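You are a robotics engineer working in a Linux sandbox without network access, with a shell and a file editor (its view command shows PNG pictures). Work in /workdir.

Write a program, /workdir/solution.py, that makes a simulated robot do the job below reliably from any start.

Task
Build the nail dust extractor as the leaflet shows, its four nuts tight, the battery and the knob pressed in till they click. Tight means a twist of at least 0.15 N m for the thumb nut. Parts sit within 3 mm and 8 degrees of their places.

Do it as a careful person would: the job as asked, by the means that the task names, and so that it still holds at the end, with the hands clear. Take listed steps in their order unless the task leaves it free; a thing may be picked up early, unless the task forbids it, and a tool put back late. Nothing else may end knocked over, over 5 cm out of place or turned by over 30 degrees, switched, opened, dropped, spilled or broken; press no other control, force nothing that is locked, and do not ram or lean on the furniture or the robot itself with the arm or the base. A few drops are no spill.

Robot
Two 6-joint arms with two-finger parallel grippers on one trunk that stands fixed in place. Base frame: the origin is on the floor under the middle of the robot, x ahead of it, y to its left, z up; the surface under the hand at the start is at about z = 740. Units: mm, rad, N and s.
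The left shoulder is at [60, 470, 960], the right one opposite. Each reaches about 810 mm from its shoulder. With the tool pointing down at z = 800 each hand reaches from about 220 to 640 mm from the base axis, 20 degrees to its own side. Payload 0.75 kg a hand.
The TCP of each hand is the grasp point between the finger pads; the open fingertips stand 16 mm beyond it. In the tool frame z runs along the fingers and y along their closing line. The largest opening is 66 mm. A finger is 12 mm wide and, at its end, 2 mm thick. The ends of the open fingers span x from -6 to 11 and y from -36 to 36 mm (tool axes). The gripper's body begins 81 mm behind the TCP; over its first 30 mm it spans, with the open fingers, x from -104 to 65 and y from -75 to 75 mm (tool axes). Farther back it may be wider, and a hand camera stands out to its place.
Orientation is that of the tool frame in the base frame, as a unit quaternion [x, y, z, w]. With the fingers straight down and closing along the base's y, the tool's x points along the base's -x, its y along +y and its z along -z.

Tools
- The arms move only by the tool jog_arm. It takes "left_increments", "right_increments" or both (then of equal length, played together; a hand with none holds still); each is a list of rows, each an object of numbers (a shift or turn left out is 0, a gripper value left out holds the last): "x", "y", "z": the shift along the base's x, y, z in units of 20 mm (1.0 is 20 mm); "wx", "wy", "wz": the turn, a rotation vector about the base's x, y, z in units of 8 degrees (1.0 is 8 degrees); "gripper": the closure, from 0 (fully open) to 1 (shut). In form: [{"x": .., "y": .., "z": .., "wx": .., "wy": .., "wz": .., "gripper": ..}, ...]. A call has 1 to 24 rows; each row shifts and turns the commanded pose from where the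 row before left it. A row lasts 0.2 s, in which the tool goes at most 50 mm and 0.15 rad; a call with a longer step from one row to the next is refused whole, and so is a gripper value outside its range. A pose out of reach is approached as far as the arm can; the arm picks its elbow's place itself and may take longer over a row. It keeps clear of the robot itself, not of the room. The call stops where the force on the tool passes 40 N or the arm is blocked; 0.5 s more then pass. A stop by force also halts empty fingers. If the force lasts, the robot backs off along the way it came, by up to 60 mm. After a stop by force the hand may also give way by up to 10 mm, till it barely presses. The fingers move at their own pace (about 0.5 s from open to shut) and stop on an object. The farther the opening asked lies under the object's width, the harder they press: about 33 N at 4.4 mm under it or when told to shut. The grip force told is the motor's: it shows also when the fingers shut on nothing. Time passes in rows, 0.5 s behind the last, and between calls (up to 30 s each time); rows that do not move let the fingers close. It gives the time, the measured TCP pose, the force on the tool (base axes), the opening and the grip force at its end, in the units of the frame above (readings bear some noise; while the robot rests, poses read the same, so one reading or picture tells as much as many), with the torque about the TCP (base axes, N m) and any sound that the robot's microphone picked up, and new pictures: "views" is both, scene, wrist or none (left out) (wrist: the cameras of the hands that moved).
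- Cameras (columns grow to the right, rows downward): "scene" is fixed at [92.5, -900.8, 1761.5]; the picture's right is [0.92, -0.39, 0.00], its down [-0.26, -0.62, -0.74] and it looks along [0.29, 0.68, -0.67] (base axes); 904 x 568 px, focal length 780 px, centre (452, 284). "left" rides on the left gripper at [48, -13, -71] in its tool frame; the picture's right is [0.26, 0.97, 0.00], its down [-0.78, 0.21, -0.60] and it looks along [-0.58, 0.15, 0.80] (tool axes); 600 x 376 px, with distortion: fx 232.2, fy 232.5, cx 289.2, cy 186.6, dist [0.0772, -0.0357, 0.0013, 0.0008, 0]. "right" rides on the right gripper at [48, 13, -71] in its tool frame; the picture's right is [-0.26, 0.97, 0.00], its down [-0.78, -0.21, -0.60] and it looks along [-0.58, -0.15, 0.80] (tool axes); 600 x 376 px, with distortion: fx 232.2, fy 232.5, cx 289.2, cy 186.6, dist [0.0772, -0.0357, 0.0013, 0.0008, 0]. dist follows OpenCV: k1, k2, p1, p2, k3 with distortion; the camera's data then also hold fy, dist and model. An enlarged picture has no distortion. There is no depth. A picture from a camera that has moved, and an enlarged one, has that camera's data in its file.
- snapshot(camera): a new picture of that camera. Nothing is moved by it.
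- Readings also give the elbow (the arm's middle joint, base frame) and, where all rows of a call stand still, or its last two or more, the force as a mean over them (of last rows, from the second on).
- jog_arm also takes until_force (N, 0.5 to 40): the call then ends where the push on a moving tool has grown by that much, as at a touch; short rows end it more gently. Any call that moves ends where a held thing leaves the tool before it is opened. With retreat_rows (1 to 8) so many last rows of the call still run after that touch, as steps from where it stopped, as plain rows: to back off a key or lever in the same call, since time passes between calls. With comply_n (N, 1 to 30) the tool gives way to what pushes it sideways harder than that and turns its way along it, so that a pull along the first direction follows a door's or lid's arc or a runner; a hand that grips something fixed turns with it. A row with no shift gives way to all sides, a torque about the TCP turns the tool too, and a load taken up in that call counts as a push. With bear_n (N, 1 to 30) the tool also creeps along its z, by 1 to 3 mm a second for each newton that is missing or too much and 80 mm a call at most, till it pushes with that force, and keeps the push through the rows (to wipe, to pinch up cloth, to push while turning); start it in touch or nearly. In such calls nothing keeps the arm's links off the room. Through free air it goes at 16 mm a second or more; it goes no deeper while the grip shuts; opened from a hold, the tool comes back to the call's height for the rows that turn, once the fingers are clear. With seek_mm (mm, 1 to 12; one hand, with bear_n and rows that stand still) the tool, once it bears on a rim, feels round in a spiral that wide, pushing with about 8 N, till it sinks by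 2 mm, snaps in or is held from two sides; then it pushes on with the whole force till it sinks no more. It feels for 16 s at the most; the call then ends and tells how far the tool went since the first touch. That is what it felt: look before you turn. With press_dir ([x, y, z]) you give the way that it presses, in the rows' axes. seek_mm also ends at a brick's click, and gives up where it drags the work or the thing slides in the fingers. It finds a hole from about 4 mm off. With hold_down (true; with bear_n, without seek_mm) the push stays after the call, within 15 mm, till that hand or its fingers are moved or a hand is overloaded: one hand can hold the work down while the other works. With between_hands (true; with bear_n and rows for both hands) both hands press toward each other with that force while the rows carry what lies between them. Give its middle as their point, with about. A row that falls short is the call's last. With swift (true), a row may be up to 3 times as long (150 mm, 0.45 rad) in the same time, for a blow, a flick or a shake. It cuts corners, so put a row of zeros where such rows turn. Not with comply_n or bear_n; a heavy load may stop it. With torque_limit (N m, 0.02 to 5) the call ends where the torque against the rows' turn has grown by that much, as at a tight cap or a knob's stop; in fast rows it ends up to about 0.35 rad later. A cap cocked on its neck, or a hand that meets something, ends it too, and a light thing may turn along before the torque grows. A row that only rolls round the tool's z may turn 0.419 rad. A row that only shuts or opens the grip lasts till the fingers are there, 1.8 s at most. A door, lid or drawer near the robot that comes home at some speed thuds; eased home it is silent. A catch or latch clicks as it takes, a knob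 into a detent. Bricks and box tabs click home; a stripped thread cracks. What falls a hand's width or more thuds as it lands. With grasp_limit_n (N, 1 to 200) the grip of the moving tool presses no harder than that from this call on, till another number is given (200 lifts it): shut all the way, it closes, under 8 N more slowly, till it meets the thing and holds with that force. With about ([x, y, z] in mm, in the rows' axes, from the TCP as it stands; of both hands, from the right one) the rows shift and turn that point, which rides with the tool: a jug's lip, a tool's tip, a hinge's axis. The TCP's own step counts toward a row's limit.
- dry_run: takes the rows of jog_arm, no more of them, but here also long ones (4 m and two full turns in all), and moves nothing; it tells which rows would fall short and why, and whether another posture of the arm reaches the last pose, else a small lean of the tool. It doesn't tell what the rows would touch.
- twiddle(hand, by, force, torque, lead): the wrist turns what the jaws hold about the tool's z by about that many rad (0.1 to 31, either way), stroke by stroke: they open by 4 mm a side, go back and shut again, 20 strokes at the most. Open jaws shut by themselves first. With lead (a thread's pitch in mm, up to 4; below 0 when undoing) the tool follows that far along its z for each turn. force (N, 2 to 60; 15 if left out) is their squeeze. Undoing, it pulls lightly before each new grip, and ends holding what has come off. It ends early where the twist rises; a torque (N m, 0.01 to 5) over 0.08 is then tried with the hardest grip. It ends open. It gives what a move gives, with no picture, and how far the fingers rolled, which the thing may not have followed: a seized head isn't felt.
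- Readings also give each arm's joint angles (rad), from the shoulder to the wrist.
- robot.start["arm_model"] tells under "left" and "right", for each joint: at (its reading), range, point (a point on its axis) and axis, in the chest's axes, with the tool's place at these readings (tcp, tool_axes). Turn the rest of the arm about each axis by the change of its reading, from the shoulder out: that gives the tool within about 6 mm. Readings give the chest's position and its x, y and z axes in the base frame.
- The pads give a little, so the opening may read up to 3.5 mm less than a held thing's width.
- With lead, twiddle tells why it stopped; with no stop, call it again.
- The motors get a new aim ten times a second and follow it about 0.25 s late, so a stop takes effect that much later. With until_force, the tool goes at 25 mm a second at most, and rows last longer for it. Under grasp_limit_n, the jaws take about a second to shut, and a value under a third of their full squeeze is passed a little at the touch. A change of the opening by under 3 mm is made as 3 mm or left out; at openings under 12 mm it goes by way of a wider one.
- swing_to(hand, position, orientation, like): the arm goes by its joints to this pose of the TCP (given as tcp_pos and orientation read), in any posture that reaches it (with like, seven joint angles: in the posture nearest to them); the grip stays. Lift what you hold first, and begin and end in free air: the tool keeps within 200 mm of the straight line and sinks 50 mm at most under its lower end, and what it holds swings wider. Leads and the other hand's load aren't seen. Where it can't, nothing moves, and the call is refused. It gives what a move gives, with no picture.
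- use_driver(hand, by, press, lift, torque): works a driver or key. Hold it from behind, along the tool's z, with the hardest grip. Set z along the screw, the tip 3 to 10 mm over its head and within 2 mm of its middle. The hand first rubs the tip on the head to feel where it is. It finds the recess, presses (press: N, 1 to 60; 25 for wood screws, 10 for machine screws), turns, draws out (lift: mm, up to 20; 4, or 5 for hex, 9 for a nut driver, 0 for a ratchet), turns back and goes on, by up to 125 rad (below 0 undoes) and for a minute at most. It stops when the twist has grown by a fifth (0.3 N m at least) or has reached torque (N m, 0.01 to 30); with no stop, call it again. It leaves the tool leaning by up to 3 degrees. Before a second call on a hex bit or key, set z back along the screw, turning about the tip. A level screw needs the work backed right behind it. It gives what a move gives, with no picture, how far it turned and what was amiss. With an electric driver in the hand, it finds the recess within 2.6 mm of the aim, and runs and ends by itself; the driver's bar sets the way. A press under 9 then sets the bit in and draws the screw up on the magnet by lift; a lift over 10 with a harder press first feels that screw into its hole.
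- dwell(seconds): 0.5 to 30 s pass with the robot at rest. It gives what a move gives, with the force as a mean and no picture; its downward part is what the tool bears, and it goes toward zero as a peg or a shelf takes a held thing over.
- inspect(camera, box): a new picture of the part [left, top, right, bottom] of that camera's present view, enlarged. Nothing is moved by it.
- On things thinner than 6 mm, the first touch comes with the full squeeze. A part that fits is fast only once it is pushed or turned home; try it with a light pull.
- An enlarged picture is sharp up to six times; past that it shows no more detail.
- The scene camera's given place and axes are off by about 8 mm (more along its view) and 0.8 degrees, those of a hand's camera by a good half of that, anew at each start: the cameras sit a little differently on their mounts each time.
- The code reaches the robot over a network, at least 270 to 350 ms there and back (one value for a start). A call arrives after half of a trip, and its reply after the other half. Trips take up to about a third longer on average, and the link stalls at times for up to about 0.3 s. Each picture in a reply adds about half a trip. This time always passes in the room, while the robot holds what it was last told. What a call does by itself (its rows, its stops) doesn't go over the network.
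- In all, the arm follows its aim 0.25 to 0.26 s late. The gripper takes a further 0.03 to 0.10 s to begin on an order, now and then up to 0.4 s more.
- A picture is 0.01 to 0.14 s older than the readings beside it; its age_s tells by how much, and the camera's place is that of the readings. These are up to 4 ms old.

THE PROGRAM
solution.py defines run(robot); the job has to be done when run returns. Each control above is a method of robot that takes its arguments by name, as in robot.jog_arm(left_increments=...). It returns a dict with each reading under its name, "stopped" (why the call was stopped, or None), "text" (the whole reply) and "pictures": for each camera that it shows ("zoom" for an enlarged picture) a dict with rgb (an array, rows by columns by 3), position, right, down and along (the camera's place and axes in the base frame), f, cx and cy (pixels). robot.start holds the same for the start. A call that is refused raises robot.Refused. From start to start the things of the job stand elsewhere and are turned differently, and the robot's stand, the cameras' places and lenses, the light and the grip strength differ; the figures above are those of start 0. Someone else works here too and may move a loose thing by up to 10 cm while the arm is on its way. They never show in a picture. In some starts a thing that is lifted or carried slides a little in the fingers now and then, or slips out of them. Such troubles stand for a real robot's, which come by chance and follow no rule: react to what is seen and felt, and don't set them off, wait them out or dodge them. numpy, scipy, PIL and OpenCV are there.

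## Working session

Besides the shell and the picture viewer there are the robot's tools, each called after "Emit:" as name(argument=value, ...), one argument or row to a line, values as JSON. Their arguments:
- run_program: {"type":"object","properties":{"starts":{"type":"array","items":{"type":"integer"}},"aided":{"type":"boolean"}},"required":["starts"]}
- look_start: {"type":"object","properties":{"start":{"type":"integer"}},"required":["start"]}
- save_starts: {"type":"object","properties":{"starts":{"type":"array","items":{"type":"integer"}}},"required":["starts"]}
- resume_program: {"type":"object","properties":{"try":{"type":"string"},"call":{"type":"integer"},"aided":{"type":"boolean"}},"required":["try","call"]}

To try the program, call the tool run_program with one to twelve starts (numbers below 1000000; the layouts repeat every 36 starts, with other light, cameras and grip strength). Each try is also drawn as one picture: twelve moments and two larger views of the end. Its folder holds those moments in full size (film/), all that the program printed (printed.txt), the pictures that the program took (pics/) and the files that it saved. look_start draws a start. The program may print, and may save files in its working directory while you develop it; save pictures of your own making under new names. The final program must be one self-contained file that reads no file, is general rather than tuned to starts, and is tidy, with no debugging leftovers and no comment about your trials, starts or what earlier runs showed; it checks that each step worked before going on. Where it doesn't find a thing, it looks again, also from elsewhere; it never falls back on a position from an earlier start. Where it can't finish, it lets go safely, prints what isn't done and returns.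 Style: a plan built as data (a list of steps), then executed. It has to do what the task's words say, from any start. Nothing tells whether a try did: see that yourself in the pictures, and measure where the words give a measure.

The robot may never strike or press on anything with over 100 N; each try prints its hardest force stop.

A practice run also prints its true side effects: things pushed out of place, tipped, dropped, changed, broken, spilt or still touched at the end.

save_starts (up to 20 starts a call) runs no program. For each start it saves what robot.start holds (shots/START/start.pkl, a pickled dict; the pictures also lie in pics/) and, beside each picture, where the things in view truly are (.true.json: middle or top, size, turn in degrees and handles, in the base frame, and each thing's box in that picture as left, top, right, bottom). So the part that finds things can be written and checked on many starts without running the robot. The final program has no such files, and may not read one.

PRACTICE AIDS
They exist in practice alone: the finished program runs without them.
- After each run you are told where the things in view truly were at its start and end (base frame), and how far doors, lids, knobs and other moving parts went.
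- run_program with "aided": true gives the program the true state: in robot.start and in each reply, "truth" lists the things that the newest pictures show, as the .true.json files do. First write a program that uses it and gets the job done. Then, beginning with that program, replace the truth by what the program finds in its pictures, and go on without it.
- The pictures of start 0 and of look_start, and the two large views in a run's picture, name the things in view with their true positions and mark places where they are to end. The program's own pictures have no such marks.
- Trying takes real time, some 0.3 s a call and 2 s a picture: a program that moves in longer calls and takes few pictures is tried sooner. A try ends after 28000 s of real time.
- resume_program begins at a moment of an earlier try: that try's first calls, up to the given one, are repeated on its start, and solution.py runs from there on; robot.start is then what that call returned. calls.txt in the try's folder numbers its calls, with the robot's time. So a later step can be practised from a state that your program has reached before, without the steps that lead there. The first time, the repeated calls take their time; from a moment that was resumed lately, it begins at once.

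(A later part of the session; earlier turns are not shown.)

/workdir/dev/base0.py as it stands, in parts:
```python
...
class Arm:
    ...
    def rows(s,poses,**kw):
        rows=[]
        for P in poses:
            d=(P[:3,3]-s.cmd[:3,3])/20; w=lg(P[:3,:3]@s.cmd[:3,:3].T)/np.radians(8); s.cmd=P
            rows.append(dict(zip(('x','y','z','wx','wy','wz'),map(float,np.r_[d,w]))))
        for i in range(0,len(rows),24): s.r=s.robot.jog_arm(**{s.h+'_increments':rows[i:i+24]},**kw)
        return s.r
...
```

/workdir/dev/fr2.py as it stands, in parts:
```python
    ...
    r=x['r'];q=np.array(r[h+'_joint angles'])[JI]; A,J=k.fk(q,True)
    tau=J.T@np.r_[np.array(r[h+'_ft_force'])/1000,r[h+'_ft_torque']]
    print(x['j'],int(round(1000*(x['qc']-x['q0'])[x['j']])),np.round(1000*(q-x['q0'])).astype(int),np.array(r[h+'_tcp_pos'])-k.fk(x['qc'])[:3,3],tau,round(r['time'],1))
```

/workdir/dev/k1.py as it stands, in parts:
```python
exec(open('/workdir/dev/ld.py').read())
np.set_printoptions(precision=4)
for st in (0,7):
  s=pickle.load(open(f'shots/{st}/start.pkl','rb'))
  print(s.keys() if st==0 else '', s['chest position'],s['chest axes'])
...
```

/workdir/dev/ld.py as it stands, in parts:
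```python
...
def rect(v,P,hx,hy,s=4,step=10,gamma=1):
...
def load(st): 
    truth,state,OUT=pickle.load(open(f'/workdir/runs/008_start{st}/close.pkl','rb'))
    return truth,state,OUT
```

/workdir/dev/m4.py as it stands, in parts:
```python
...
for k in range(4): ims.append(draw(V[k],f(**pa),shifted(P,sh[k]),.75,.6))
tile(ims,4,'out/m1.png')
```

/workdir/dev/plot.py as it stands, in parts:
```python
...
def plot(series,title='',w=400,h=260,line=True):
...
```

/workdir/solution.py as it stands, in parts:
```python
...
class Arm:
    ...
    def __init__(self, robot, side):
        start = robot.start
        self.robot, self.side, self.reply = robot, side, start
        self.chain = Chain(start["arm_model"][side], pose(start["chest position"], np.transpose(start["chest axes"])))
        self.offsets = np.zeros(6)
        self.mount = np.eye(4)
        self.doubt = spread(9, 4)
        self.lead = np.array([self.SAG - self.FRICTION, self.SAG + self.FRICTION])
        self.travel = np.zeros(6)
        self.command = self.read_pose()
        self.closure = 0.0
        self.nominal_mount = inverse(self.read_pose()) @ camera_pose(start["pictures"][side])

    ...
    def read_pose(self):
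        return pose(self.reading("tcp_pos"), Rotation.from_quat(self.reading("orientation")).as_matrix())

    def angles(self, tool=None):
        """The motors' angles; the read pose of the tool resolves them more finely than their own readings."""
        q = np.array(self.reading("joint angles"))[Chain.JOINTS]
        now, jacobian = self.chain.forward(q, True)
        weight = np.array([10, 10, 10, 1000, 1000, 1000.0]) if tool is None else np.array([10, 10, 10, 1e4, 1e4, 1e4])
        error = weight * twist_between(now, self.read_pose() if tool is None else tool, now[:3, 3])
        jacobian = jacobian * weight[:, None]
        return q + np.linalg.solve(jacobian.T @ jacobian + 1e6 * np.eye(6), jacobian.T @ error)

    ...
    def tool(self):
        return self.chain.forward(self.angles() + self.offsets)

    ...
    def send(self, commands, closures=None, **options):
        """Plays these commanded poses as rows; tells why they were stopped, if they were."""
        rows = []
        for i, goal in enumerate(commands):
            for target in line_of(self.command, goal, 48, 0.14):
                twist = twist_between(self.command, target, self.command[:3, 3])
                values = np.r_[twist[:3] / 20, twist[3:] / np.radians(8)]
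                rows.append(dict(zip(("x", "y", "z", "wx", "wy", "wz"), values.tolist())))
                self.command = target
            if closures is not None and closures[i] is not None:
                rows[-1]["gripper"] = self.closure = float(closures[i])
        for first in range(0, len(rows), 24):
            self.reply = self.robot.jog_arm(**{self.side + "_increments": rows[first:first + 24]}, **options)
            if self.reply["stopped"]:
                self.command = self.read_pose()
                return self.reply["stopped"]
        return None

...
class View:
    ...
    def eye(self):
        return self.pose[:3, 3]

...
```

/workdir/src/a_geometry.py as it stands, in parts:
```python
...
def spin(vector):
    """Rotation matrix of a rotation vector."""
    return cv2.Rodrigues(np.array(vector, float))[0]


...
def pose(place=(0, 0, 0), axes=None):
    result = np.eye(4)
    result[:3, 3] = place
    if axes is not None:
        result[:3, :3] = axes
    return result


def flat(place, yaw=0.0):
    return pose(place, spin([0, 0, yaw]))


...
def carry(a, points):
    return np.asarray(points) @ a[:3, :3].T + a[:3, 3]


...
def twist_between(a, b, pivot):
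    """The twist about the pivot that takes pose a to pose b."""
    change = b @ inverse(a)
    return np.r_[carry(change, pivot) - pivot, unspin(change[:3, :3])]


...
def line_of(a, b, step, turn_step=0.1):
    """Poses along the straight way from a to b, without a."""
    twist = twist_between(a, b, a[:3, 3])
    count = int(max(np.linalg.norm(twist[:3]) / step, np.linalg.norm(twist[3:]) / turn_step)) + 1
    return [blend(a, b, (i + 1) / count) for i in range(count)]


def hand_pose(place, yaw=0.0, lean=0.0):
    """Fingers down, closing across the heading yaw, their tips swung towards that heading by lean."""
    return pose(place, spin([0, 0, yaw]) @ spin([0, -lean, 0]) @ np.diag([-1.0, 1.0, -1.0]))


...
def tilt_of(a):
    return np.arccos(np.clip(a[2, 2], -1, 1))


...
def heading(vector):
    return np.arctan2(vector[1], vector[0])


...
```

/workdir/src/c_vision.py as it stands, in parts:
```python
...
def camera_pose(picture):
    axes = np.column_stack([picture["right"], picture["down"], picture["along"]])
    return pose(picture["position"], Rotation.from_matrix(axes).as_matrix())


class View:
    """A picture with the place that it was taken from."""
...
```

```bash
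cd /workdir; mkdir -p old; cp -r src old/src1; cat > /tmp/chain.py <<'E'


# ---------------------------------------------------------------- arms

class Chain:
    """Kinematics of one arm: waist, shoulder, elbow, forearm roll, wrist pitch and wrist roll."""
    AXES = np.eye(3)[[2, 1, 1, 2, 1, 2]]
    LINKS = np.array([[0, 0, 0], [59.55, 0, 300], [0, 0, 300], [0, 0, 0], [0, 0, 0], [0, 0, 199.7]])

    def __init__(self, model, chest):
        self.shoulder = carry(chest, model["point"][1])
        self.base = chest[:3, :3]

    def forward(self, q, jacobian=False):
        turn, place = self.base, self.shoulder
        axes, points = np.empty((6, 3)), np.empty((6, 3))
        for j in range(6):
            axes[j], points[j] = turn @ self.AXES[j], place
            turn = turn @ spin(self.AXES[j] * q[j])
            place = place + turn @ self.LINKS[j]
        if jacobian:
            return pose(place, turn), np.vstack([np.cross(axes, place - points).T, axes.T])
        return pose(place, turn)

    def wrist(self, tool):
        """The wrist's place, from the shoulder."""
        return (carry(tool, -self.LINKS[5]) - self.shoulder) @ self.base

    def solve(self, tool):
        """The elbow-up joint angles for a pose; None where there are none."""
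        wrist = self.wrist(tool)
        upper, fore, stretch = np.linalg.norm([self.LINKS[1], self.LINKS[2], wrist], axis=1)
        cosine = (stretch ** 2 - upper ** 2 - fore ** 2) / (2 * upper * fore)
        if abs(cosine) > 1:
            return None
        bend, crank = np.arccos(cosine), np.arctan2(*self.LINKS[1, [0, 2]])
        pitch = np.arctan2(np.hypot(*wrist[:2]), wrist[2]) - np.arctan2(fore * np.sin(bend), upper + fore * cosine)
        rest = (self.base @ spin([0, 0, heading(wrist)]) @ spin([0, pitch + bend, 0])).T @ tool[:3, :3]
        return np.array([heading(wrist), pitch - crank, bend + crank,
                         heading(rest[:, 2]), tilt_of(rest), np.arctan2(rest[2, 1], -rest[2, 0])])
E
cat > dev/x_id.py <<'E'
import pickle
np.set_printoptions(suppress=True,precision=1,linewidth=200)
LOG=[]
class A0:
    def __init__(s,robot,side):
        st=robot.start; s.robot,s.side,s.reply=robot,side,st
        s.chain=Chain(st["arm_model"][side], pose(st["chest position"], np.transpose(st["chest axes"]))); s.command=s.read()
    def r(s,n): return s.reply[s.side+'_'+n]
    def read(s): return pose(s.r("tcp_pos"), Rotation.from_quat(s.r("orientation")).as_matrix())
    def log(s,tag):
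        d={k:v for k,v in s.reply.items() if k!='pictures'}; LOG.append((tag,s.side,s.chain.solve(s.command),s.chain.solve(s.read()),d,s.command))
    def swing(s,q,tag='swing'):
        g=s.chain.forward(q); s.reply=s.robot.swing_to(hand=s.side,position=g[:3,3].tolist(),orientation=Rotation.from_matrix(g[:3,:3]).as_quat().tolist(),like=list(s.r('joint angles'))); s.command=g; s.log(tag)
    def go(s,q,tag,n=1,**kw):
        q0=s.chain.solve(s.command); n=max(n,int(np.abs((q-q0)/[.06,.05,.06,.1,.06,.1]).max())+1); rows=[]
        for i in range(n):
            for g in line_of(s.command,s.chain.forward(q0+(q-q0)*(i+1)/n),48,.14):
                t=twist_between(s.command,g,s.command[:3,3]); rows.append(dict(zip(("x", "y", "z", "wx", "wy", "wz"),np.r_[t[:3]/20,t[3:]/np.radians(8)].tolist()))); s.command=g
        for i in range(0,len(rows),24): s.reply=s.robot.jog_arm(**{s.side+'_increments':rows[i:i+24]},**kw)
        s.log(tag)
    def wait(s,t,tag='dwell'): s.reply=s.robot.dwell(seconds=t); s.log(tag)
def run(robot):
    L=A0(robot,'left'); R=A0(robot,'right'); rng=np.random.default_rng(0); c=L.chain
    for a in (L,R): a.swing(a.chain.solve(a.read()))
    R.go(R.chain.solve(hand_pose((330,-490,1000))),'park')
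    q=c.solve(hand_pose((560,250,900),-.4)); L.go(q,'big')
    for sg in (1,-1):
        q=q+sg*.07; L.go(q,'stair')
        for i in range(14): q=q+sg*.0006; L.go(q,'stair')
        for i in range(6): q=q+sg*.004; L.go(q,'stair')
        for t in (.5,1,2,4,8,16): L.wait(t,'creep')
    q=q+.07; L.swing(q,'sstair')
    for i in range(10): q=q+.0006; L.swing(q,'sstair')
    for a in (L,R):
      for i in range(22):
        r=rng.uniform(280,690); az=rng.uniform(-.7,.2)*(1 if a is L else -1); lean=max(rng.uniform(-.2,.4),np.arcsin(np.clip((r-585)/200,-1,1)))
        q=a.chain.solve(hand_pose(a.chain.shoulder+[r*np.cos(az),r*np.sin(az),rng.uniform(-50,-20)],az+rng.uniform(-.6,.6),lean))
        if q is None: continue
        a.go(q,'big'); d=rng.choice([-1,1],6)*[.01,.05,.03,.01,.01,.01]
        a.go(q+d,'pre'); a.go(q+d*1.3,'edge'); a.go(q-d*.3,'pre'); a.go(q-d*.6,'edge')
      a.go(a.chain.solve(hand_pose((330,a.chain.shoulder[1],1000))),'park')
    # stretch towards the limit
    for bend in (.5,.4,.3,.25,.2,.15,.1,.3,.5):
        q=np.array([-.2,1.25-bend/2,.196+bend,0,1.6-bend/2,0]); L.go(q,'limit'); print(bend,np.linalg.norm(c.wrist(L.command)),(LOG[-1][2]-LOG[-1][3])*1000,L.reply['text'][:100].replace('\n','|'))
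    pickle.dump(LOG,open('log.pkl','wb'))
    print(robot.snapshot(camera='left').keys())
E
python3 - <<'E'
s=open('/workdir/src/a_geometry.py').read()+open('/tmp/chain.py').read()+'\n\n'+open('/workdir/dev/x_id.py').read()
open('/workdir/solution.py','w').write(s)
exec(s)
import pickle
st=pickle.load(open('/workdir/shots/7/start.pkl','rb'))
class Rb: start=st
for side in ('left','right'):
    a=A0(Rb,side); q=a.chain.solve(a.read()); print(q*1000,np.array(a.r('joint angles'))*1000,np.abs(a.chain.forward(q)-a.read()).max())
E
```

```text
[-905.7  290.1 1335.2    1.5 1527.9 -905.4] [ 904.  291.    0. 1335.    0. 1529.  904.] 5.536393514660176e-05
[ 896.3  250.1 1263.5    0.9 1636.5  892.8] [ 897.  251.    0. 1262.    2. 1639.  894.] 5.37401078588573e-05
```

Emit:
run_program(
  starts=[13,9],
)

```text
start 13: the program ran to its end; ended at 476 s after 269 calls; force stops 3, the hardest at 46 N; side effects: none; picture: runs/009_start13/film.png
truly, at the start (base frame, mm): extractor housing middle [460.0, 200.0, 784.0], turned -90.0 degrees; fan damper middle [343.0, 660.0, 745.0], turned -19.0 degrees; frame spacer middle [400.0, 644.0, 745.0], turned -99.0 degrees; fan damper middle [308.0, 294.0, 745.0], turned 78.0 degrees; frame spacer middle [385.0, 386.0, 753.0], turned 143.0 degrees; fan damper middle [289.0, 679.0, 745.0], turned -30.0 degrees; frame spacer middle [312.0, 543.0, 753.0], turned -71.0 degrees; fan damper middle [266.0, 348.0, 745.0], turned -136.0 degrees; frame spacer middle [291.0, 146.0, 745.0], turned 172.0 degrees; extractor fan middle [530.0, 566.0, 760.0], turned 54.0 degrees; filter frame middle [487.0, 402.0, 759.0], turned -89.0 degrees; filter cassette middle [486.0, -246.0, 755.0], turned 90.0 degrees; filter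 cassette middle [619.0, -225.0, 755.0], turned 76.0 degrees; extractor grille middle [549.0, -25.0, 763.0], turned 171.0 degrees; wrist rest middle [308.0, -137.0, 763.0], turned 90.0 degrees; thumb nut middle [264.0, 101.0, 747.0], turned 149.0 degrees
truly, at the end (base frame, mm): extractor housing middle [460.0, 200.0, 784.0], turned -90.0 degrees; fan damper middle [343.0, 660.0, 745.0], turned -19.0 degrees; frame spacer middle [400.0, 644.0, 745.0], turned -99.0 degrees; fan damper middle [308.0, 294.0, 745.0], turned 78.0 degrees; frame spacer middle [385.0, 386.0, 753.0], turned 143.0 degrees; fan damper middle [289.0, 679.0, 745.0], turned -30.0 degrees; frame spacer middle [312.0, 543.0, 753.0], turned -71.0 degrees; fan damper middle [266.0, 348.0, 745.0], turned -136.0 degrees; frame spacer middle [291.0, 146.0, 745.0], turned 172.0 degrees; extractor fan middle [530.0, 566.0, 760.0], turned 54.0 degrees; filter frame middle [459.0, 414.0, 759.0], turned -89.0 degrees; filter cassette middle [486.0, -246.0, 755.0], turned 90.0 degrees; filter cassette middle [619.0, -225.0, 755.0], turned 76.0 degrees; extractor grille middle [549.0, -25.0, 763.0], turned 171.0 degrees; wrist rest middle [308.0, -137.0, 763.0], turned 90.0 degrees; thumb nut middle [264.0, 101.0, 747.0], turned 149.0 degrees
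0.5 587.0169786351968 [ -0.2 -26.8   9.9  -2.3 -16.6   1.8] time: 464.8|left_tcp_pos: [645.2, 351.9, 822.5]|left_orientation: [0.099, 0.995, -0.002, 0.031]|left
0.4 593.7748089338727 [  0.5 -27.8  11.8  -2.6 -15.5   4.5] time: 466.1|left_tcp_pos: [652.1, 350.1, 822.9]|left_orientation: [0.098, 0.995, -0.002, 0.032]|left
0.3 599.04866169669 [ -0.  -29.4  11.3  -0.9  -9.2   3.7] time: 467.3|left_tcp_pos: [658.0, 348.9, 822.1]|left_orientation: [0.098, 0.995, -0.003, 0.034]|left
0.25 601.1248300291147 [  0.3 -30.4  15.1  -1.  -12.1   4. ] time: 468.4|left_tcp_pos: [660.0, 348.3, 822.7]|left_orientation: [0.098, 0.995, -0.003, 0.034]|left
0.2 602.8253510980646 [  0.3 -40.4  33.1  -1.  -20.    3.9] time: 469.5|left_tcp_pos: [662.1, 347.9, 822.1]|left_orientation: [0.098, 0.995, -0.003, 0.034]|left
0.15 604.1491618277129 [  0.8 -37.5  26.6  -1.  -16.5   4.4] time: 470.6|left_tcp_pos: [663.0, 347.4, 821.9]|left_orientation: [0.098, 0.995, -0.003, 0.034]|left
0.1 605.0954346439866 [  0.9 -10.7 -25.7  -1.2  11.    4.6] time: 471.7|left_tcp_pos: [663.3, 347.3, 822.3]|left_orientation: [0.098, 0.995, -0.003, 0.035]|left
0.3 599.04866169669 [  1.9 -80.2  44.4  -3.7 -24.    5.8] time: 473.4|left_tcp_pos: [654.6, 349.0, 801.3]|left_orientation: [0.098, 0.995, 0.0, 0.018]|left_ft
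0.5 587.0169786351969 [  1.8 -80.7  41.9  -3.8 -20.9   6.1] time: 475.0|left_tcp_pos: [644.0, 351.2, 800.1]|left_orientation: [0.098, 0.995, 0.0, 0.018]|left_ft
dict_keys(['stopped', 'text', 'taken', 'pictures'])

start 9: the program ran to its end; ended at 481 s after 269 calls; force stops 5, the hardest at 62 N; side effects: none; picture: runs/009_start9/film.png
truly, at the start (base frame, mm): extractor housing middle [442.0, 97.0, 784.0], turned -89.0 degrees; fan damper middle [279.0, 342.0, 745.0], turned -143.0 degrees; frame spacer middle [286.0, 464.0, 745.0], turned 68.0 degrees; fan damper middle [392.0, 593.0, 745.0], turned 150.0 degrees; frame spacer middle [414.0, 459.0, 753.0], turned 83.0 degrees; fan damper middle [281.0, 172.0, 745.0], turned 161.0 degrees; frame spacer middle [588.0, 179.0, 745.0], turned 147.0 degrees; fan damper middle [584.0, 441.0, 753.0], turned -80.0 degrees; frame spacer middle [273.0, 285.0, 745.0], turned 61.0 degrees; extractor fan middle [492.0, 545.0, 759.0], turned -180.0 degrees; filter frame middle [480.0, 307.0, 759.0], turned -121.0 degrees; filter cassette middle [679.0, -399.0, 750.0], turned 94.0 degrees; filter cassette middle [541.0, -287.0, 758.0], turned -113.0 degrees; extractor grille middle [502.0, -123.0, 763.0], turned -90.0 degrees; wrist rest middle [338.0, -286.0, 763.0], turned -103.0 degrees; thumb nut middle [288.0, 40.0, 747.0], turned 138.0 degrees
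truly, at the end (base frame, mm): extractor housing middle [442.0, 97.0, 784.0], turned -89.0 degrees; fan damper middle [279.0, 342.0, 745.0], turned -143.0 degrees; frame spacer middle [286.0, 464.0, 745.0], turned 68.0 degrees; fan damper middle [392.0, 593.0, 745.0], turned 150.0 degrees; fan damper middle [281.0, 172.0, 745.0], turned 161.0 degrees; frame spacer middle [588.0, 179.0, 745.0], turned 147.0 degrees; fan damper middle [584.0, 441.0, 753.0], turned -80.0 degrees; frame spacer middle [273.0, 285.0, 745.0], turned 61.0 degrees; extractor fan middle [492.0, 545.0, 759.0], turned -180.0 degrees; filter frame middle [480.0, 307.0, 759.0], turned -121.0 degrees; filter cassette middle [679.0, -399.0, 750.0], turned 94.0 degrees; filter cassette middle [541.0, -287.0, 758.0], turned -113.0 degrees; extractor grille middle [502.0, -123.0, 763.0], turned -90.0 degrees; wrist rest middle [338.0, -286.0, 763.0], turned -103.0 degrees; thumb nut middle [288.0, 40.0, 747.0], turned 138.0 degrees; thumb nut middle [266.0, -285.0, 747.0], turned 60.0 degrees
0.5 587.0170762115237 [ -1.2 -35.4  34.8  -5.4 -23.1   5. ] time: 469.9|left_tcp_pos: [648.7, 352.8, 824.8]|left_orientation: [0.097, 0.995, -0.001, 0.036]|left
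0.4 593.7749075306793 [  0.3 -28.9  20.5  -5.6 -13.3   4.1] time: 471.3|left_tcp_pos: [654.3, 350.8, 824.8]|left_orientation: [0.098, 0.994, -0.001, 0.037]|left
0.3 599.0487611354819 [  0.5 -24.4  13.2  -5.6 -10.5   3.9] time: 472.6|left_tcp_pos: [658.8, 349.8, 825.5]|left_orientation: [0.098, 0.994, -0.001, 0.037]|left
0.25 601.1249298005869 [  1.  -30.6  27.5  -5.6 -18.7   4.3] time: 473.6|left_tcp_pos: [661.1, 349.0, 826.2]|left_orientation: [0.098, 0.994, -0.001, 0.037]|left
0.2 602.8254511430532 [  1.1 -12.   27.   -5.4 -18.6   4.1] time: 474.7|left_tcp_pos: [664.8, 348.2, 837.5]|left_orientation: [0.098, 0.994, -0.002, 0.046]|left
0.15 604.1492620868817 [  1.6  33.4  37.   -6.4 -25.8   4.2] time: 475.8|left_tcp_pos: [670.9, 346.8, 868.7]|left_orientation: [0.098, 0.993, -0.004, 0.07]|left_
0.1 605.095535057866 [ 1.8 52.2 10.6 -5.2 -9.9  4.1] time: 476.9|left_tcp_pos: [672.2, 346.2, 872.3]|left_orientation: [0.098, 0.992, -0.005, 0.074]|left
0.3 599.0487611354819 [  2.  -88.3  69.   -5.9 -38.7   3.6] time: 478.6|left_tcp_pos: [655.6, 349.6, 803.6]|left_orientation: [0.099, 0.995, 0.001, 0.019]|left_
0.5 587.017076156336 [  1.8 -69.6  24.4  -5.7 -14.9   2.2] time: 480.3|left_tcp_pos: [642.6, 352.3, 801.3]|left_orientation: [0.1, 0.995, 0.001, 0.018]|left_ft
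dict_keys(['stopped', 'text', 'taken', 'pictures'])
```

```bash
cd /workdir; cat > dev/i1.py <<'E'
exec(open('/workdir/dev/ld.py').read()); exec(open('/tmp/chain.py').read())
np.set_printoptions(precision=1)
ims=[]
for st in (13,9):
    LOG=pickle.load(open(f'runs/009_start{st}/log.pkl','rb'))
    for i,l in enumerate(LOG):
        if l[4]['stopped']: print(st,i,l[0],l[3][2].round(2),l[4]['stopped'],l[4][l[1]+'_ft_force'],l[4]['text'][-200:].replace('\n','|'))
    S=[l for l in LOG if l[0] in('stair','creep','sstair')]
    C=np.array([l[2] for l in S])*1e3; M=np.array([l[3] for l in S])*1e3
    for j in range(6): ims.append(plot([(np.arange(len(S)),C[:,j]-C[0,j]),(np.arange(len(S)),M[:,j]-C[0,j])],f'{st} j{j}',600,330))
    if st==13:
        for l in S[:27]: print(l[0],l[4]['time'],(l[3]-S[0][3])*1e3,(l[2]-l[3])*1e3,l[4]['left_ft_force'])
tile(ims[:6],3,'out/m1.png')
E
python3 dev/i1.py
```

```text
13 160 big 1.64 stopped in row 5 (right hand): the force on the tool passed its limit at 40 N (the readings are from after the stop); the commanded pose is now the measured one [2.0, -1.1, 2.5] ]]|stops so far: 2, the hardest at 46 N|stopped in row 5 (right hand): the force on the tool passed its limit at 40 N (the readings are from after the stop); the commanded pose is now the measured one
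13 161 pre 1.68 stopped in row 1 (right hand): the force on the tool passed its limit at 40 N (the readings are from after the stop); the commanded pose is now the measured one [-1.9, 0.3, 9.4] ]]|stops so far: 3, the hardest at 46 N|stopped in row 1 (right hand): the force on the tool passed its limit at 40 N (the readings are from after the stop); the commanded pose is now the measured one
stair 11.1 [0. 0. 0. 0. 0. 0.] [  3.3 -16.5  14.4   5.4   1.8   4.7] [2.5, -1.2, 3.2]
stair 12.1 [ 2.   0.1  4.5 -0.5  1.2  2. ] [  1.9 -16.   10.5   6.5   1.2   3.3] [3.2, -2.3, 3.0]
stair 13.2 [1.6 0.2 7.4 1.1 0.5 1.1] [  3.  -15.5   8.2   5.5   2.6   4.7] [5.0, -2.1, 3.7]
stair 14.6 [1.8 0.8 9.3 6.6 3.  0.9] [  3.3 -15.6   6.9   0.6   0.7   5.6] [-3.0, 0.4, 1.8]
stair 15.6 [2.3 2.7 7.4 6.1 6.9 1.6] [  3.5 -16.8   9.4   1.7  -2.7   5.5] [1.3, -1.3, 3.2]
stair 16.7 [3.3 4.1 6.8 7.8 8.4 0.3] [  3.1 -17.6  10.6   0.6  -3.5   7.3] [6.1, -2.3, 2.8]
stair 17.8 [ 4.2  0.7 22.8  5.8 -2.6  0.7] [  2.7 -13.7  -4.8   3.2   8.1   7.5] [6.6, -3.4, 2.2]
stair 18.9 [ 4.2  1.8 22.4  7.4 -0.9  0.4] [  3.4 -14.1  -3.8   2.2   7.    8.4] [-0.7, -0.2, 0.8]
stair 19.9 [ 4.4  3.4 20.7  9.1  1.4  0.5] [  3.7 -15.2  -1.4   1.1   5.3   9. ] [2.3, -1.3, 1.1]
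stair 20.9 [ 5.1  3.1 22.   9.3  0.3  1.1] [  3.7 -14.2  -2.1   1.5   6.9   9. ] [4.7, -2.3, 2.9]
stair 22.0 [ 5.   2.7 23.8  9.3 -1.1  0.8] [  4.4 -13.2  -3.4   2.1   8.9   9.8] [6.6, -3.9, 4.6]
stair 23.1 [ 5.5  2.7 23.6  8.2 -1.4  7.8] [  4.5 -12.6  -2.6   3.8   9.8   3.4] [1.5, -0.8, 5.2]
stair 24.1 [ 6.   3.7 21.8 14.8  8.5  5.6] [  4.6 -13.   -0.2  -2.2   0.5   6.2] [3.5, -3.2, 3.5]
stair 25.2 [ 6.6  2.3 24.8 13.5  4.6  8.2] [  4.6 -11.   -2.6  -0.3   5.1   4.2] [13.0, -5.7, 8.5]
stair 26.2 [ 6.5  2.2 25.  13.7  4.4 10.1] [  5.2 -10.3  -2.2   0.1   5.9   3. ] [13.1, -5.1, 9.5]
stair 27.3 [ 7.3  1.4 26.4 11.9  3.4 11.1] [ 8.4 -5.5  0.4  5.9 10.8  5.9] [6.6, -3.7, 6.5]
stair 28.3 [ 8.2  1.1 28.1 13.7  6.4 12.2] [11.5 -1.2  2.7  8.1 11.9  8.9] [3.3, -4.0, 7.4]
stair 29.4 [12.7  3.7 24.8 13.4 18.6 19.6] [11.   0.2 10.  12.4  3.6  5.4] [-0.3, -2.4, 9.5]
stair 30.5 [13.5  1.6 29.2 15.6 18.3 21.9] [14.2  6.3  9.6 14.2  7.9  7.1] [5.0, -6.6, 11.7]
stair 31.6 [15.6  2.5 29.1 14.  21.1 26.8] [16.1  9.4 13.7 19.8  9.1  6.3] [13.0, -10.7, 14.4]
stair 32.7 [17.4 -1.1 36.3 17.9 21.9 27.7] [18.4 17.  10.5 19.9 12.4  9.3] [20.2, -11.8, 15.1]
creep 34.0 [17.8 -2.6 39.2 17.7 20.6 26.1] [18.  18.4  7.7 20.1 13.6 11. ] [18.5, -11.9, 16.5]
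creep 35.9 [18.  -2.2 39.1 17.5 22.2 26.4] [17.7 18.1  7.7 20.3 12.  10.6] [17.4, -11.5, 15.5]
creep 38.8 [19.2 -4.7 43.9 17.8 21.7 29.4] [16.6 20.6  2.9 20.  12.6  7.7] [4.2, -6.4, 13.8]
creep 43.6 [19.6 -3.6 42.2 17.7 24.2 29.9] [16.2 19.5  4.6 20.1 10.   7.1] [5.0, -7.3, 13.0]
creep 52.4 [20.2 -2.9 41.2 17.1 26.7 26.8] [15.5 18.8  5.6 20.7  7.5 10.2] [4.9, -6.7, 14.2]
creep 69.3 [19.9 -3.9 43.2 17.  25.8 26.4] [15.9 19.8  3.6 20.8  8.5 10.6] [4.7, -6.0, 14.2]
9 160 big 1.17 stopped in row 5 (right hand): the force on the tool passed its limit at 40 N (the readings are from after the stop); the commanded pose is now the measured one [1.4, 1.0, 5.4] ]]|stops so far: 2, the hardest at 47 N|stopped in row 5 (right hand): the force on the tool passed its limit at 40 N (the readings are from after the stop); the commanded pose is now the measured one
9 165 big 1.2 stopped in row 5 (right hand): the force on the tool passed its limit at 62 N (the readings are from after the stop); the commanded pose is now the measured one [-7.5, 2.1, 0.0] ]]|stops so far: 3, the hardest at 62 N|stopped in row 5 (right hand): the force on the tool passed its limit at 62 N (the readings are from after the stop); the commanded pose is now the measured one
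9 185 big 1.37 stopped in row 3 (right hand): the force on the tool passed its limit at 40 N (the readings are from after the stop); the commanded pose is now the measured one [-2.6, 1.2, 3.4] ]]|stops so far: 5, the hardest at 62 N|stopped in row 3 (right hand): the force on the tool passed its limit at 40 N (the readings are from after the stop); the commanded pose is now the measured one
```

View /workdir/out/m1.png

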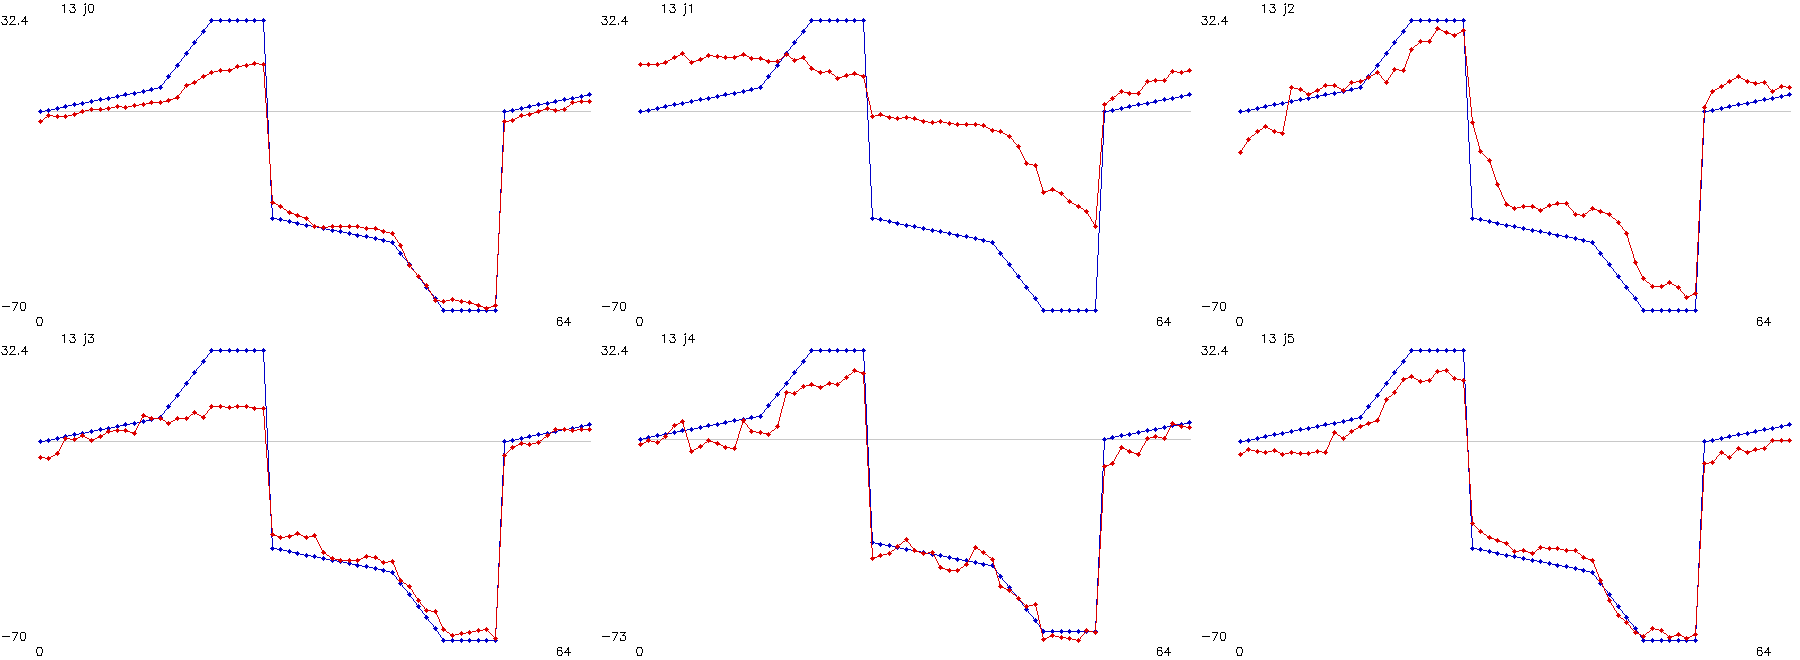

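```bash
cd /workdir; cat > dev/i1.py <<'E'
exec(open('/workdir/dev/ld.py').read()); exec(open('/tmp/chain.py').read())
np.set_printoptions(precision=1)
ims=[]
for st in (9,13):
    LOG=pickle.load(open(f'runs/009_start{st}/log.pkl','rb'))
    for i,l in enumerate(LOG):
        if l[4]['stopped']: print(st,i,'at',l[4][l[1]+'_tcp_pos'],'aim',l[5][:3,3],'prev',LOG[i-1][4][l[1]+'_tcp_pos'])
    S=[l for l in LOG if l[0] in('stair','creep','sstair')]
    print(S[0][4]['left_tcp_pos'],S[0][3])
    C=np.array([l[2] for l in S])*1e3; M=np.array([l[3] for l in S])*1e3; Q=np.array([l[4]['left_joint angles'] for l in S])[:,[0,1,3,4,5,6]]*[-1,1,1,-1,1,-1]*1e3
    for j in range(6): ims.append(plot([(np.arange(len(S)),C[:,j]-C[0,j]),(np.arange(len(S)),M[:,j]-C[0,j]),(np.arange(len(S)),Q[:,j]-C[0,j])],f'{st} j{j}',600,330))
tile(ims[:6],3,'out/m1.png')
E
python3 dev/i1.py; ls runs/009_start9/film
```

```text
9 160 at [580.6, -506.2, 950.7] aim [ 645.4 -513.6  914. ] prev [448.9, -500.9, 923.8]
9 165 at [596.7, -498.6, 947.5] aim [ 701.1 -343.5  915.6] prev [580.7, -504.1, 947.1]
9 185 at [501.7, -497.2, 977.1] aim [ 649.8 -543.2  912. ] prev [305.6, -367.0, 957.6]
[544.6, 310.3, 840.1] [-0.3  0.8  1.   0.1  1.5  0.1]
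13 160 at [517.4, -509.9, 954.6] aim [ 645.2 -513.9  914.2] prev [450.4, -498.7, 924.1]
13 161 at [512.2, -514.0, 941.0] aim [ 634.9 -520.8  876.5] prev [517.4, -509.9, 954.6]
[544.5, 308.0, 840.9] [-0.3  0.8  1.   0.1  1.5  0.1]
00_0s.png
01_23s.png
02_44s.png
03_81s.png
04_113s.png
05_146s.png
06_182s.png
07_216s.png
08_269s.png
09_339s.png
10_398s.png
11_481s.png
```

View /workdir/out/m1.png

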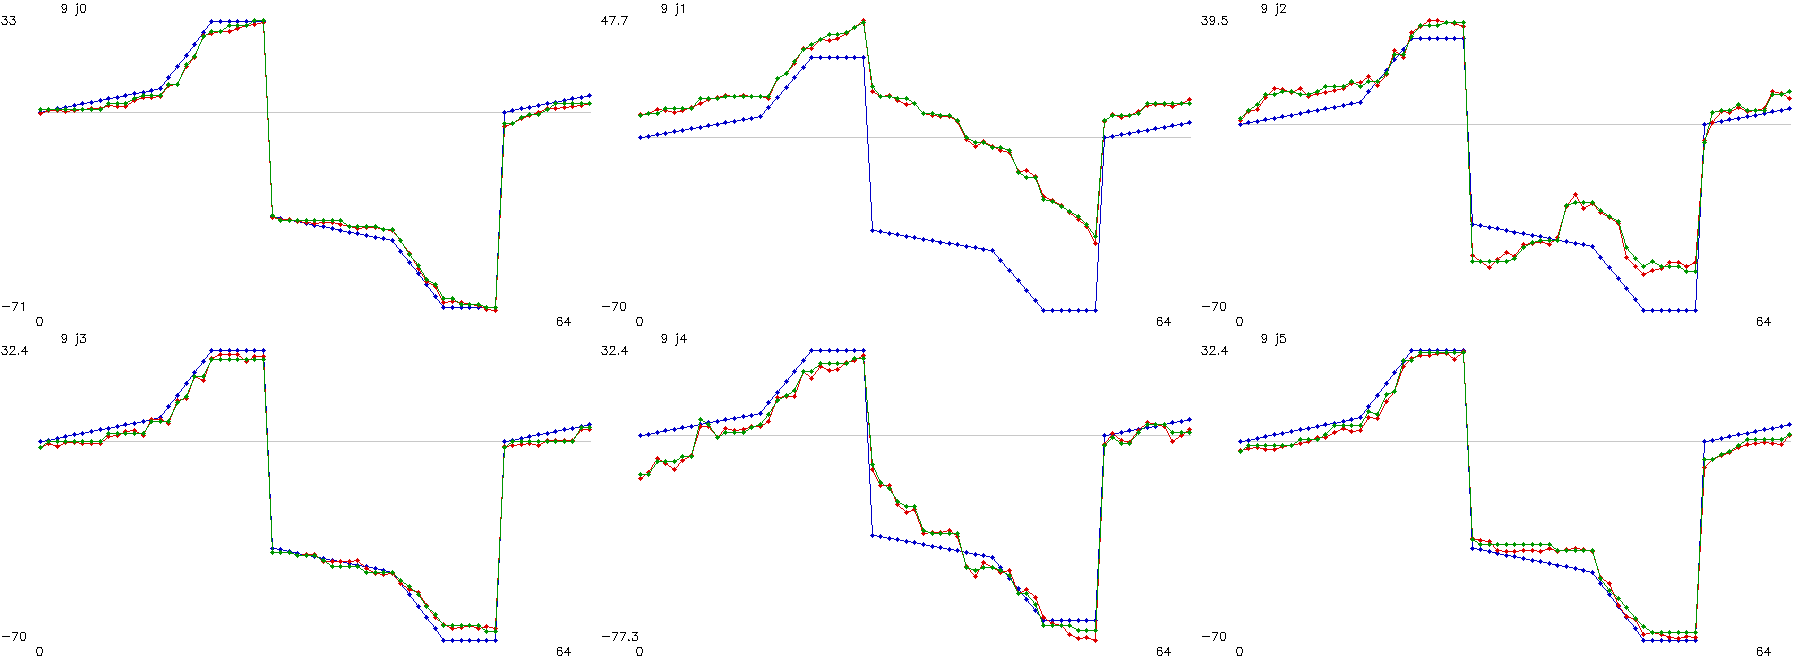

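View /workdir/runs/009_start9/film.png

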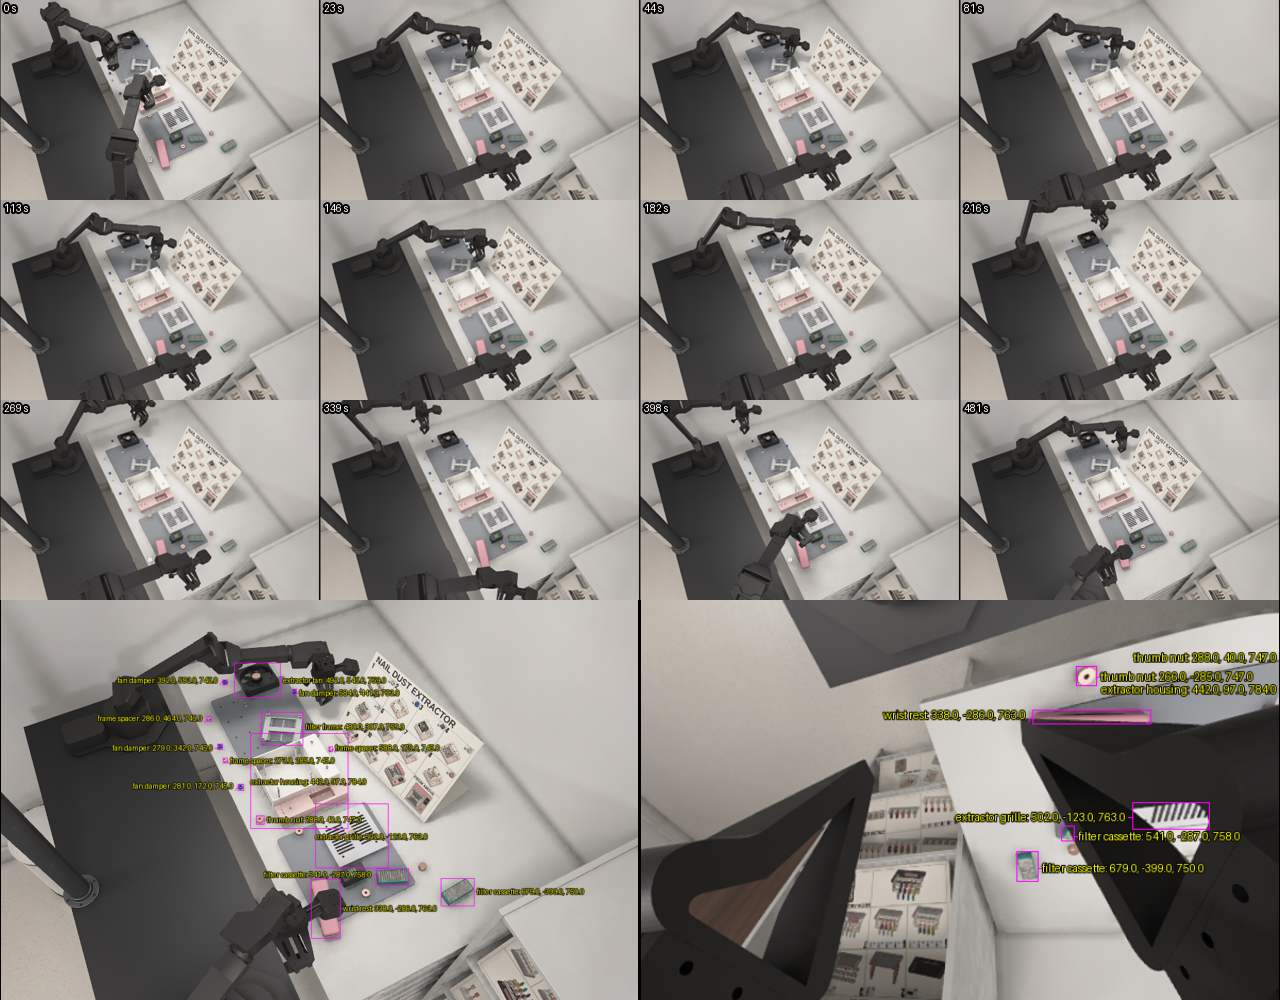

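```bash
cd /workdir; cat > dev/i2.py <<'E'
exec(open('/workdir/dev/ld.py').read()); exec(open('/tmp/chain.py').read())
np.set_printoptions(precision=2)
ims=[];ims2=[]
s0=pickle.load(open('shots/9/start.pkl','rb')); ch=Chain(s0['arm_model']['left'],pose(s0['chest position']))
for st in (9,13):
    LOG=[l for l in pickle.load(open(f'runs/009_start{st}/log.pkl','rb')) if l[1]=='left']
    Q=np.array([l[4]['left_joint angles'] for l in LOG])[:,[0,1,3,4,5,6]]*[-1,1,1,-1,1,-1]; C=np.array([l[2] for l in LOG]); tag=np.array([l[0] for l in LOG])
    T=np.array([-ch.forward(q,True)[1].T@np.r_[np.array(l[4]['left_ft_force'])/1000,l[4]['left_ft_torque']] for q,l in zip(Q,LOG)])
    R=np.array([ch.wrist(ch.forward(q))[:2] for q in Q]); R=np.linalg.norm(R,axis=1)
    m=np.isin(tag,['pre','edge','big'])
    for j in range(6):
        e=(C-Q)[m,j]; A=np.c_[e,np.ones(m.sum()),R[m]/1000]; co=np.linalg.lstsq(A,T[m,j],rcond=None)[0]; print(st,j,'kp,c,r',co,'res Nm',np.std(A@co-T[m,j]).round(3),'mrad',(1e3*np.std(A@co-T[m,j])/co[0]).round(1))
        if st==9:
            ims.append(plot([(e*1e3,T[m,j])],f'j{j} tau vs err',400,260,False))
            s=np.isin(tag,['stair','creep','sstair']); rec=Q[s,j]+(T[s,j]-co[1]-co[2]*R[s]/1000)/co[0]
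            ims2.append(plot([(np.arange(s.sum()),1e3*(rec-C[s,j])),(np.arange(s.sum()),1e3*(Q[s,j]-C[s,j]))],f'j{j} rec-cmd, meas-cmd',400,260))
    if st==9:
      d=np.sign(np.diff(C,axis=0,prepend=C[:1])); m=tag=='edge'
      for j in range(6): ims2.append(plot([(R[m&(d[:,j]==k)],1e3*(C-Q)[m&(d[:,j]==k),j]) for k in (1,-1)],f'j{j} lead vs r',400,260,False))
tile(ims+ims2,3,'out/m1.png')
E
python3 dev/i2.py
```

```text
9 0 kp,c,r [27.69 -0.41  0.88] res Nm 0.351 mrad 12.7
9 1 kp,c,r [-1.05  0.8  -3.24] res Nm 1.459 mrad -1393.8
9 2 kp,c,r [189.94   3.04  -5.38] res Nm 2.45 mrad 12.9
9 3 kp,c,r [ 3.97  0.02 -0.04] res Nm 0.13 mrad 32.8
9 4 kp,c,r [-82.82   2.22  -5.54] res Nm 2.432 mrad -29.4
9 5 kp,c,r [0.81 0.   0.  ] res Nm 0.029 mrad 36.2
13 0 kp,c,r [40.27 -0.24  0.36] res Nm 0.31 mrad 7.7
13 1 kp,c,r [-2.99  0.95 -3.42] res Nm 1.429 mrad -477.2
13 2 kp,c,r [169.16   2.64  -4.19] res Nm 2.315 mrad 13.7
13 3 kp,c,r [ 4.54  0.06 -0.16] res Nm 0.144 mrad 31.8
13 4 kp,c,r [-68.09   2.07  -4.85] res Nm 2.225 mrad -32.7
13 5 kp,c,r [ 1.11  0.   -0.01] res Nm 0.036 mrad 32.8
```

View /workdir/out/m1.png

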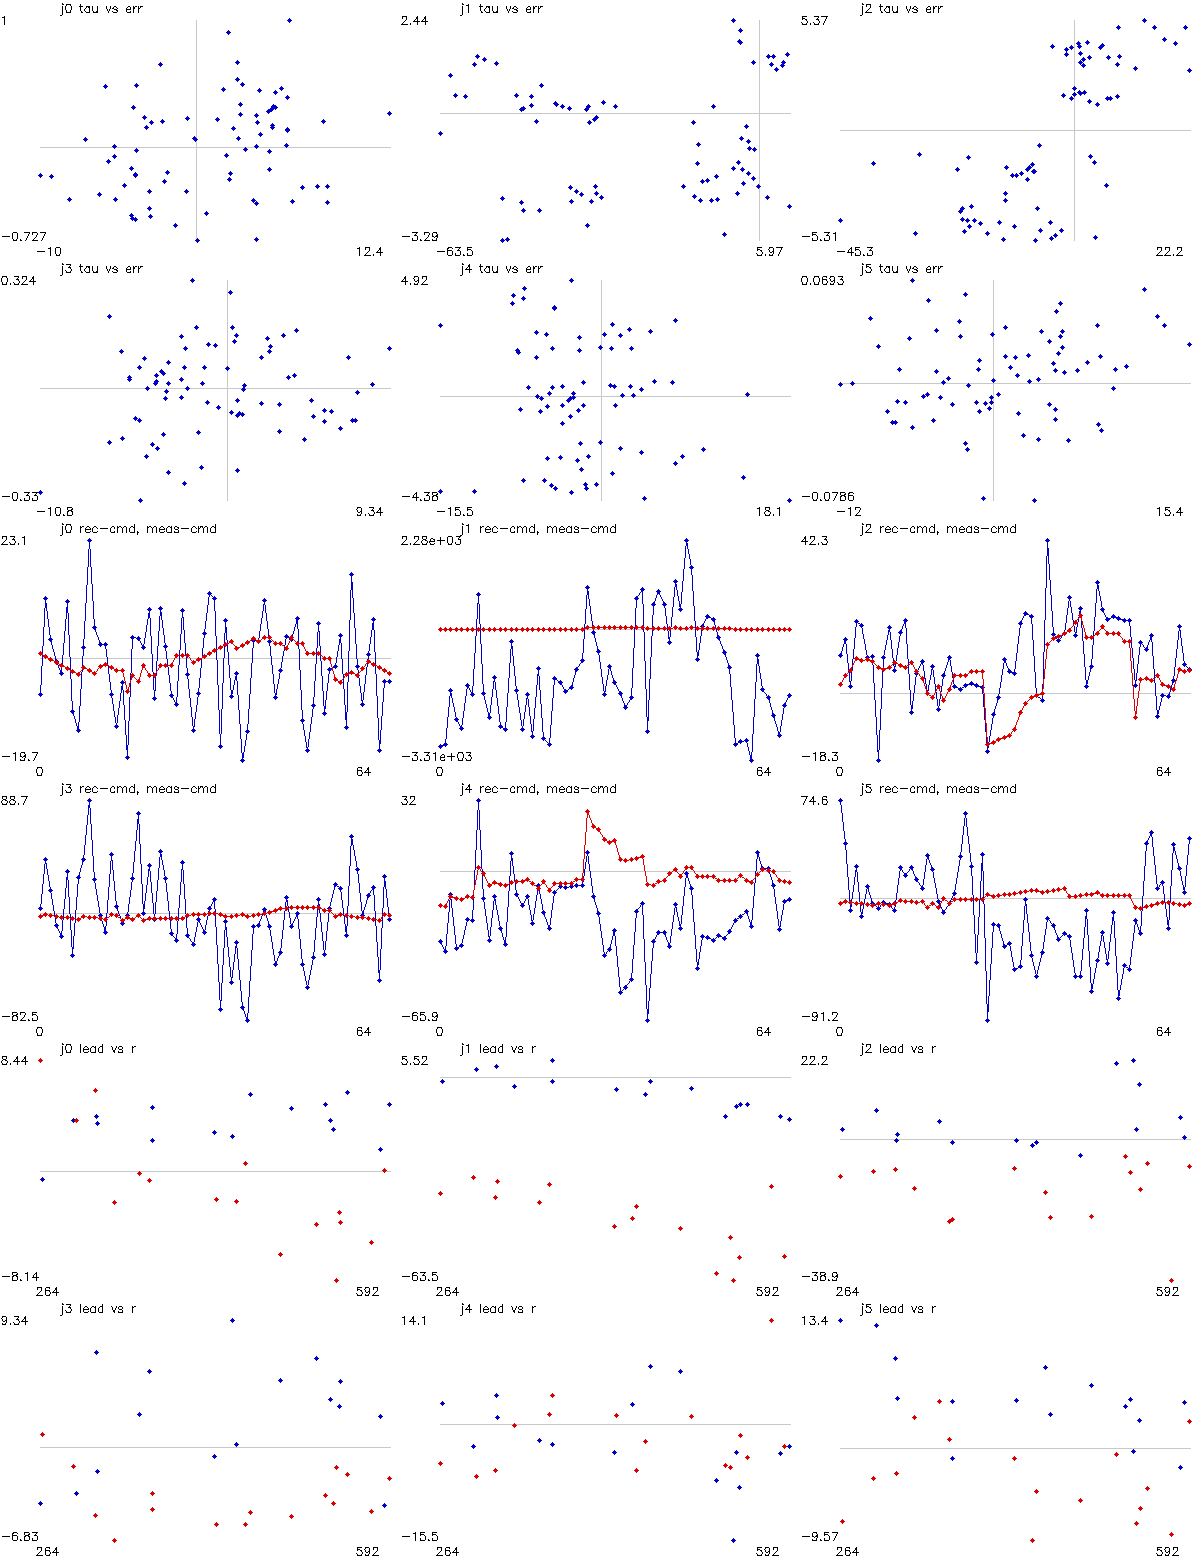

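```bash
cd /workdir; cat > dev/l2.py <<'E'
exec(open('/workdir/dev/ld.py').read())
import json
ims=[]
for st in [int(a) for a in sys.argv[1:]]:
    s=pickle.load(open(f'shots/{st}/start.pkl','rb')); p=s['pictures']['scene']; v=View(p,camera_pose(p))
    tr=json.load(open(glob.glob(f'shots/{st}/pics/*scene*.true.json')[0])); tr=tr if isinstance(tr,list) else list(tr.values())[0]
    h=[t for t in tr if 'housing' in t['name']][0]; c=h['centre']
    im=rect(v,flat([550,50,740],-np.pi/2),850,450,.5,100)
    cv2.putText(im,f"{st} {c[:2]}",(5,20),0,.6,(0,255,255),2); ims.append(im)
tile(ims,2,'out/m1.png')
E
python3 dev/l2.py 0 1 2 3 4 9 13 10
```

```text
Traceback (most recent call last):
  File "/workdir/dev/l2.py", line 7, in <module>
    h=[t for t in tr if 'housing' in t['name']][0]; c=h['centre']
                  ^^
TypeError: 'float' object is not iterable
```

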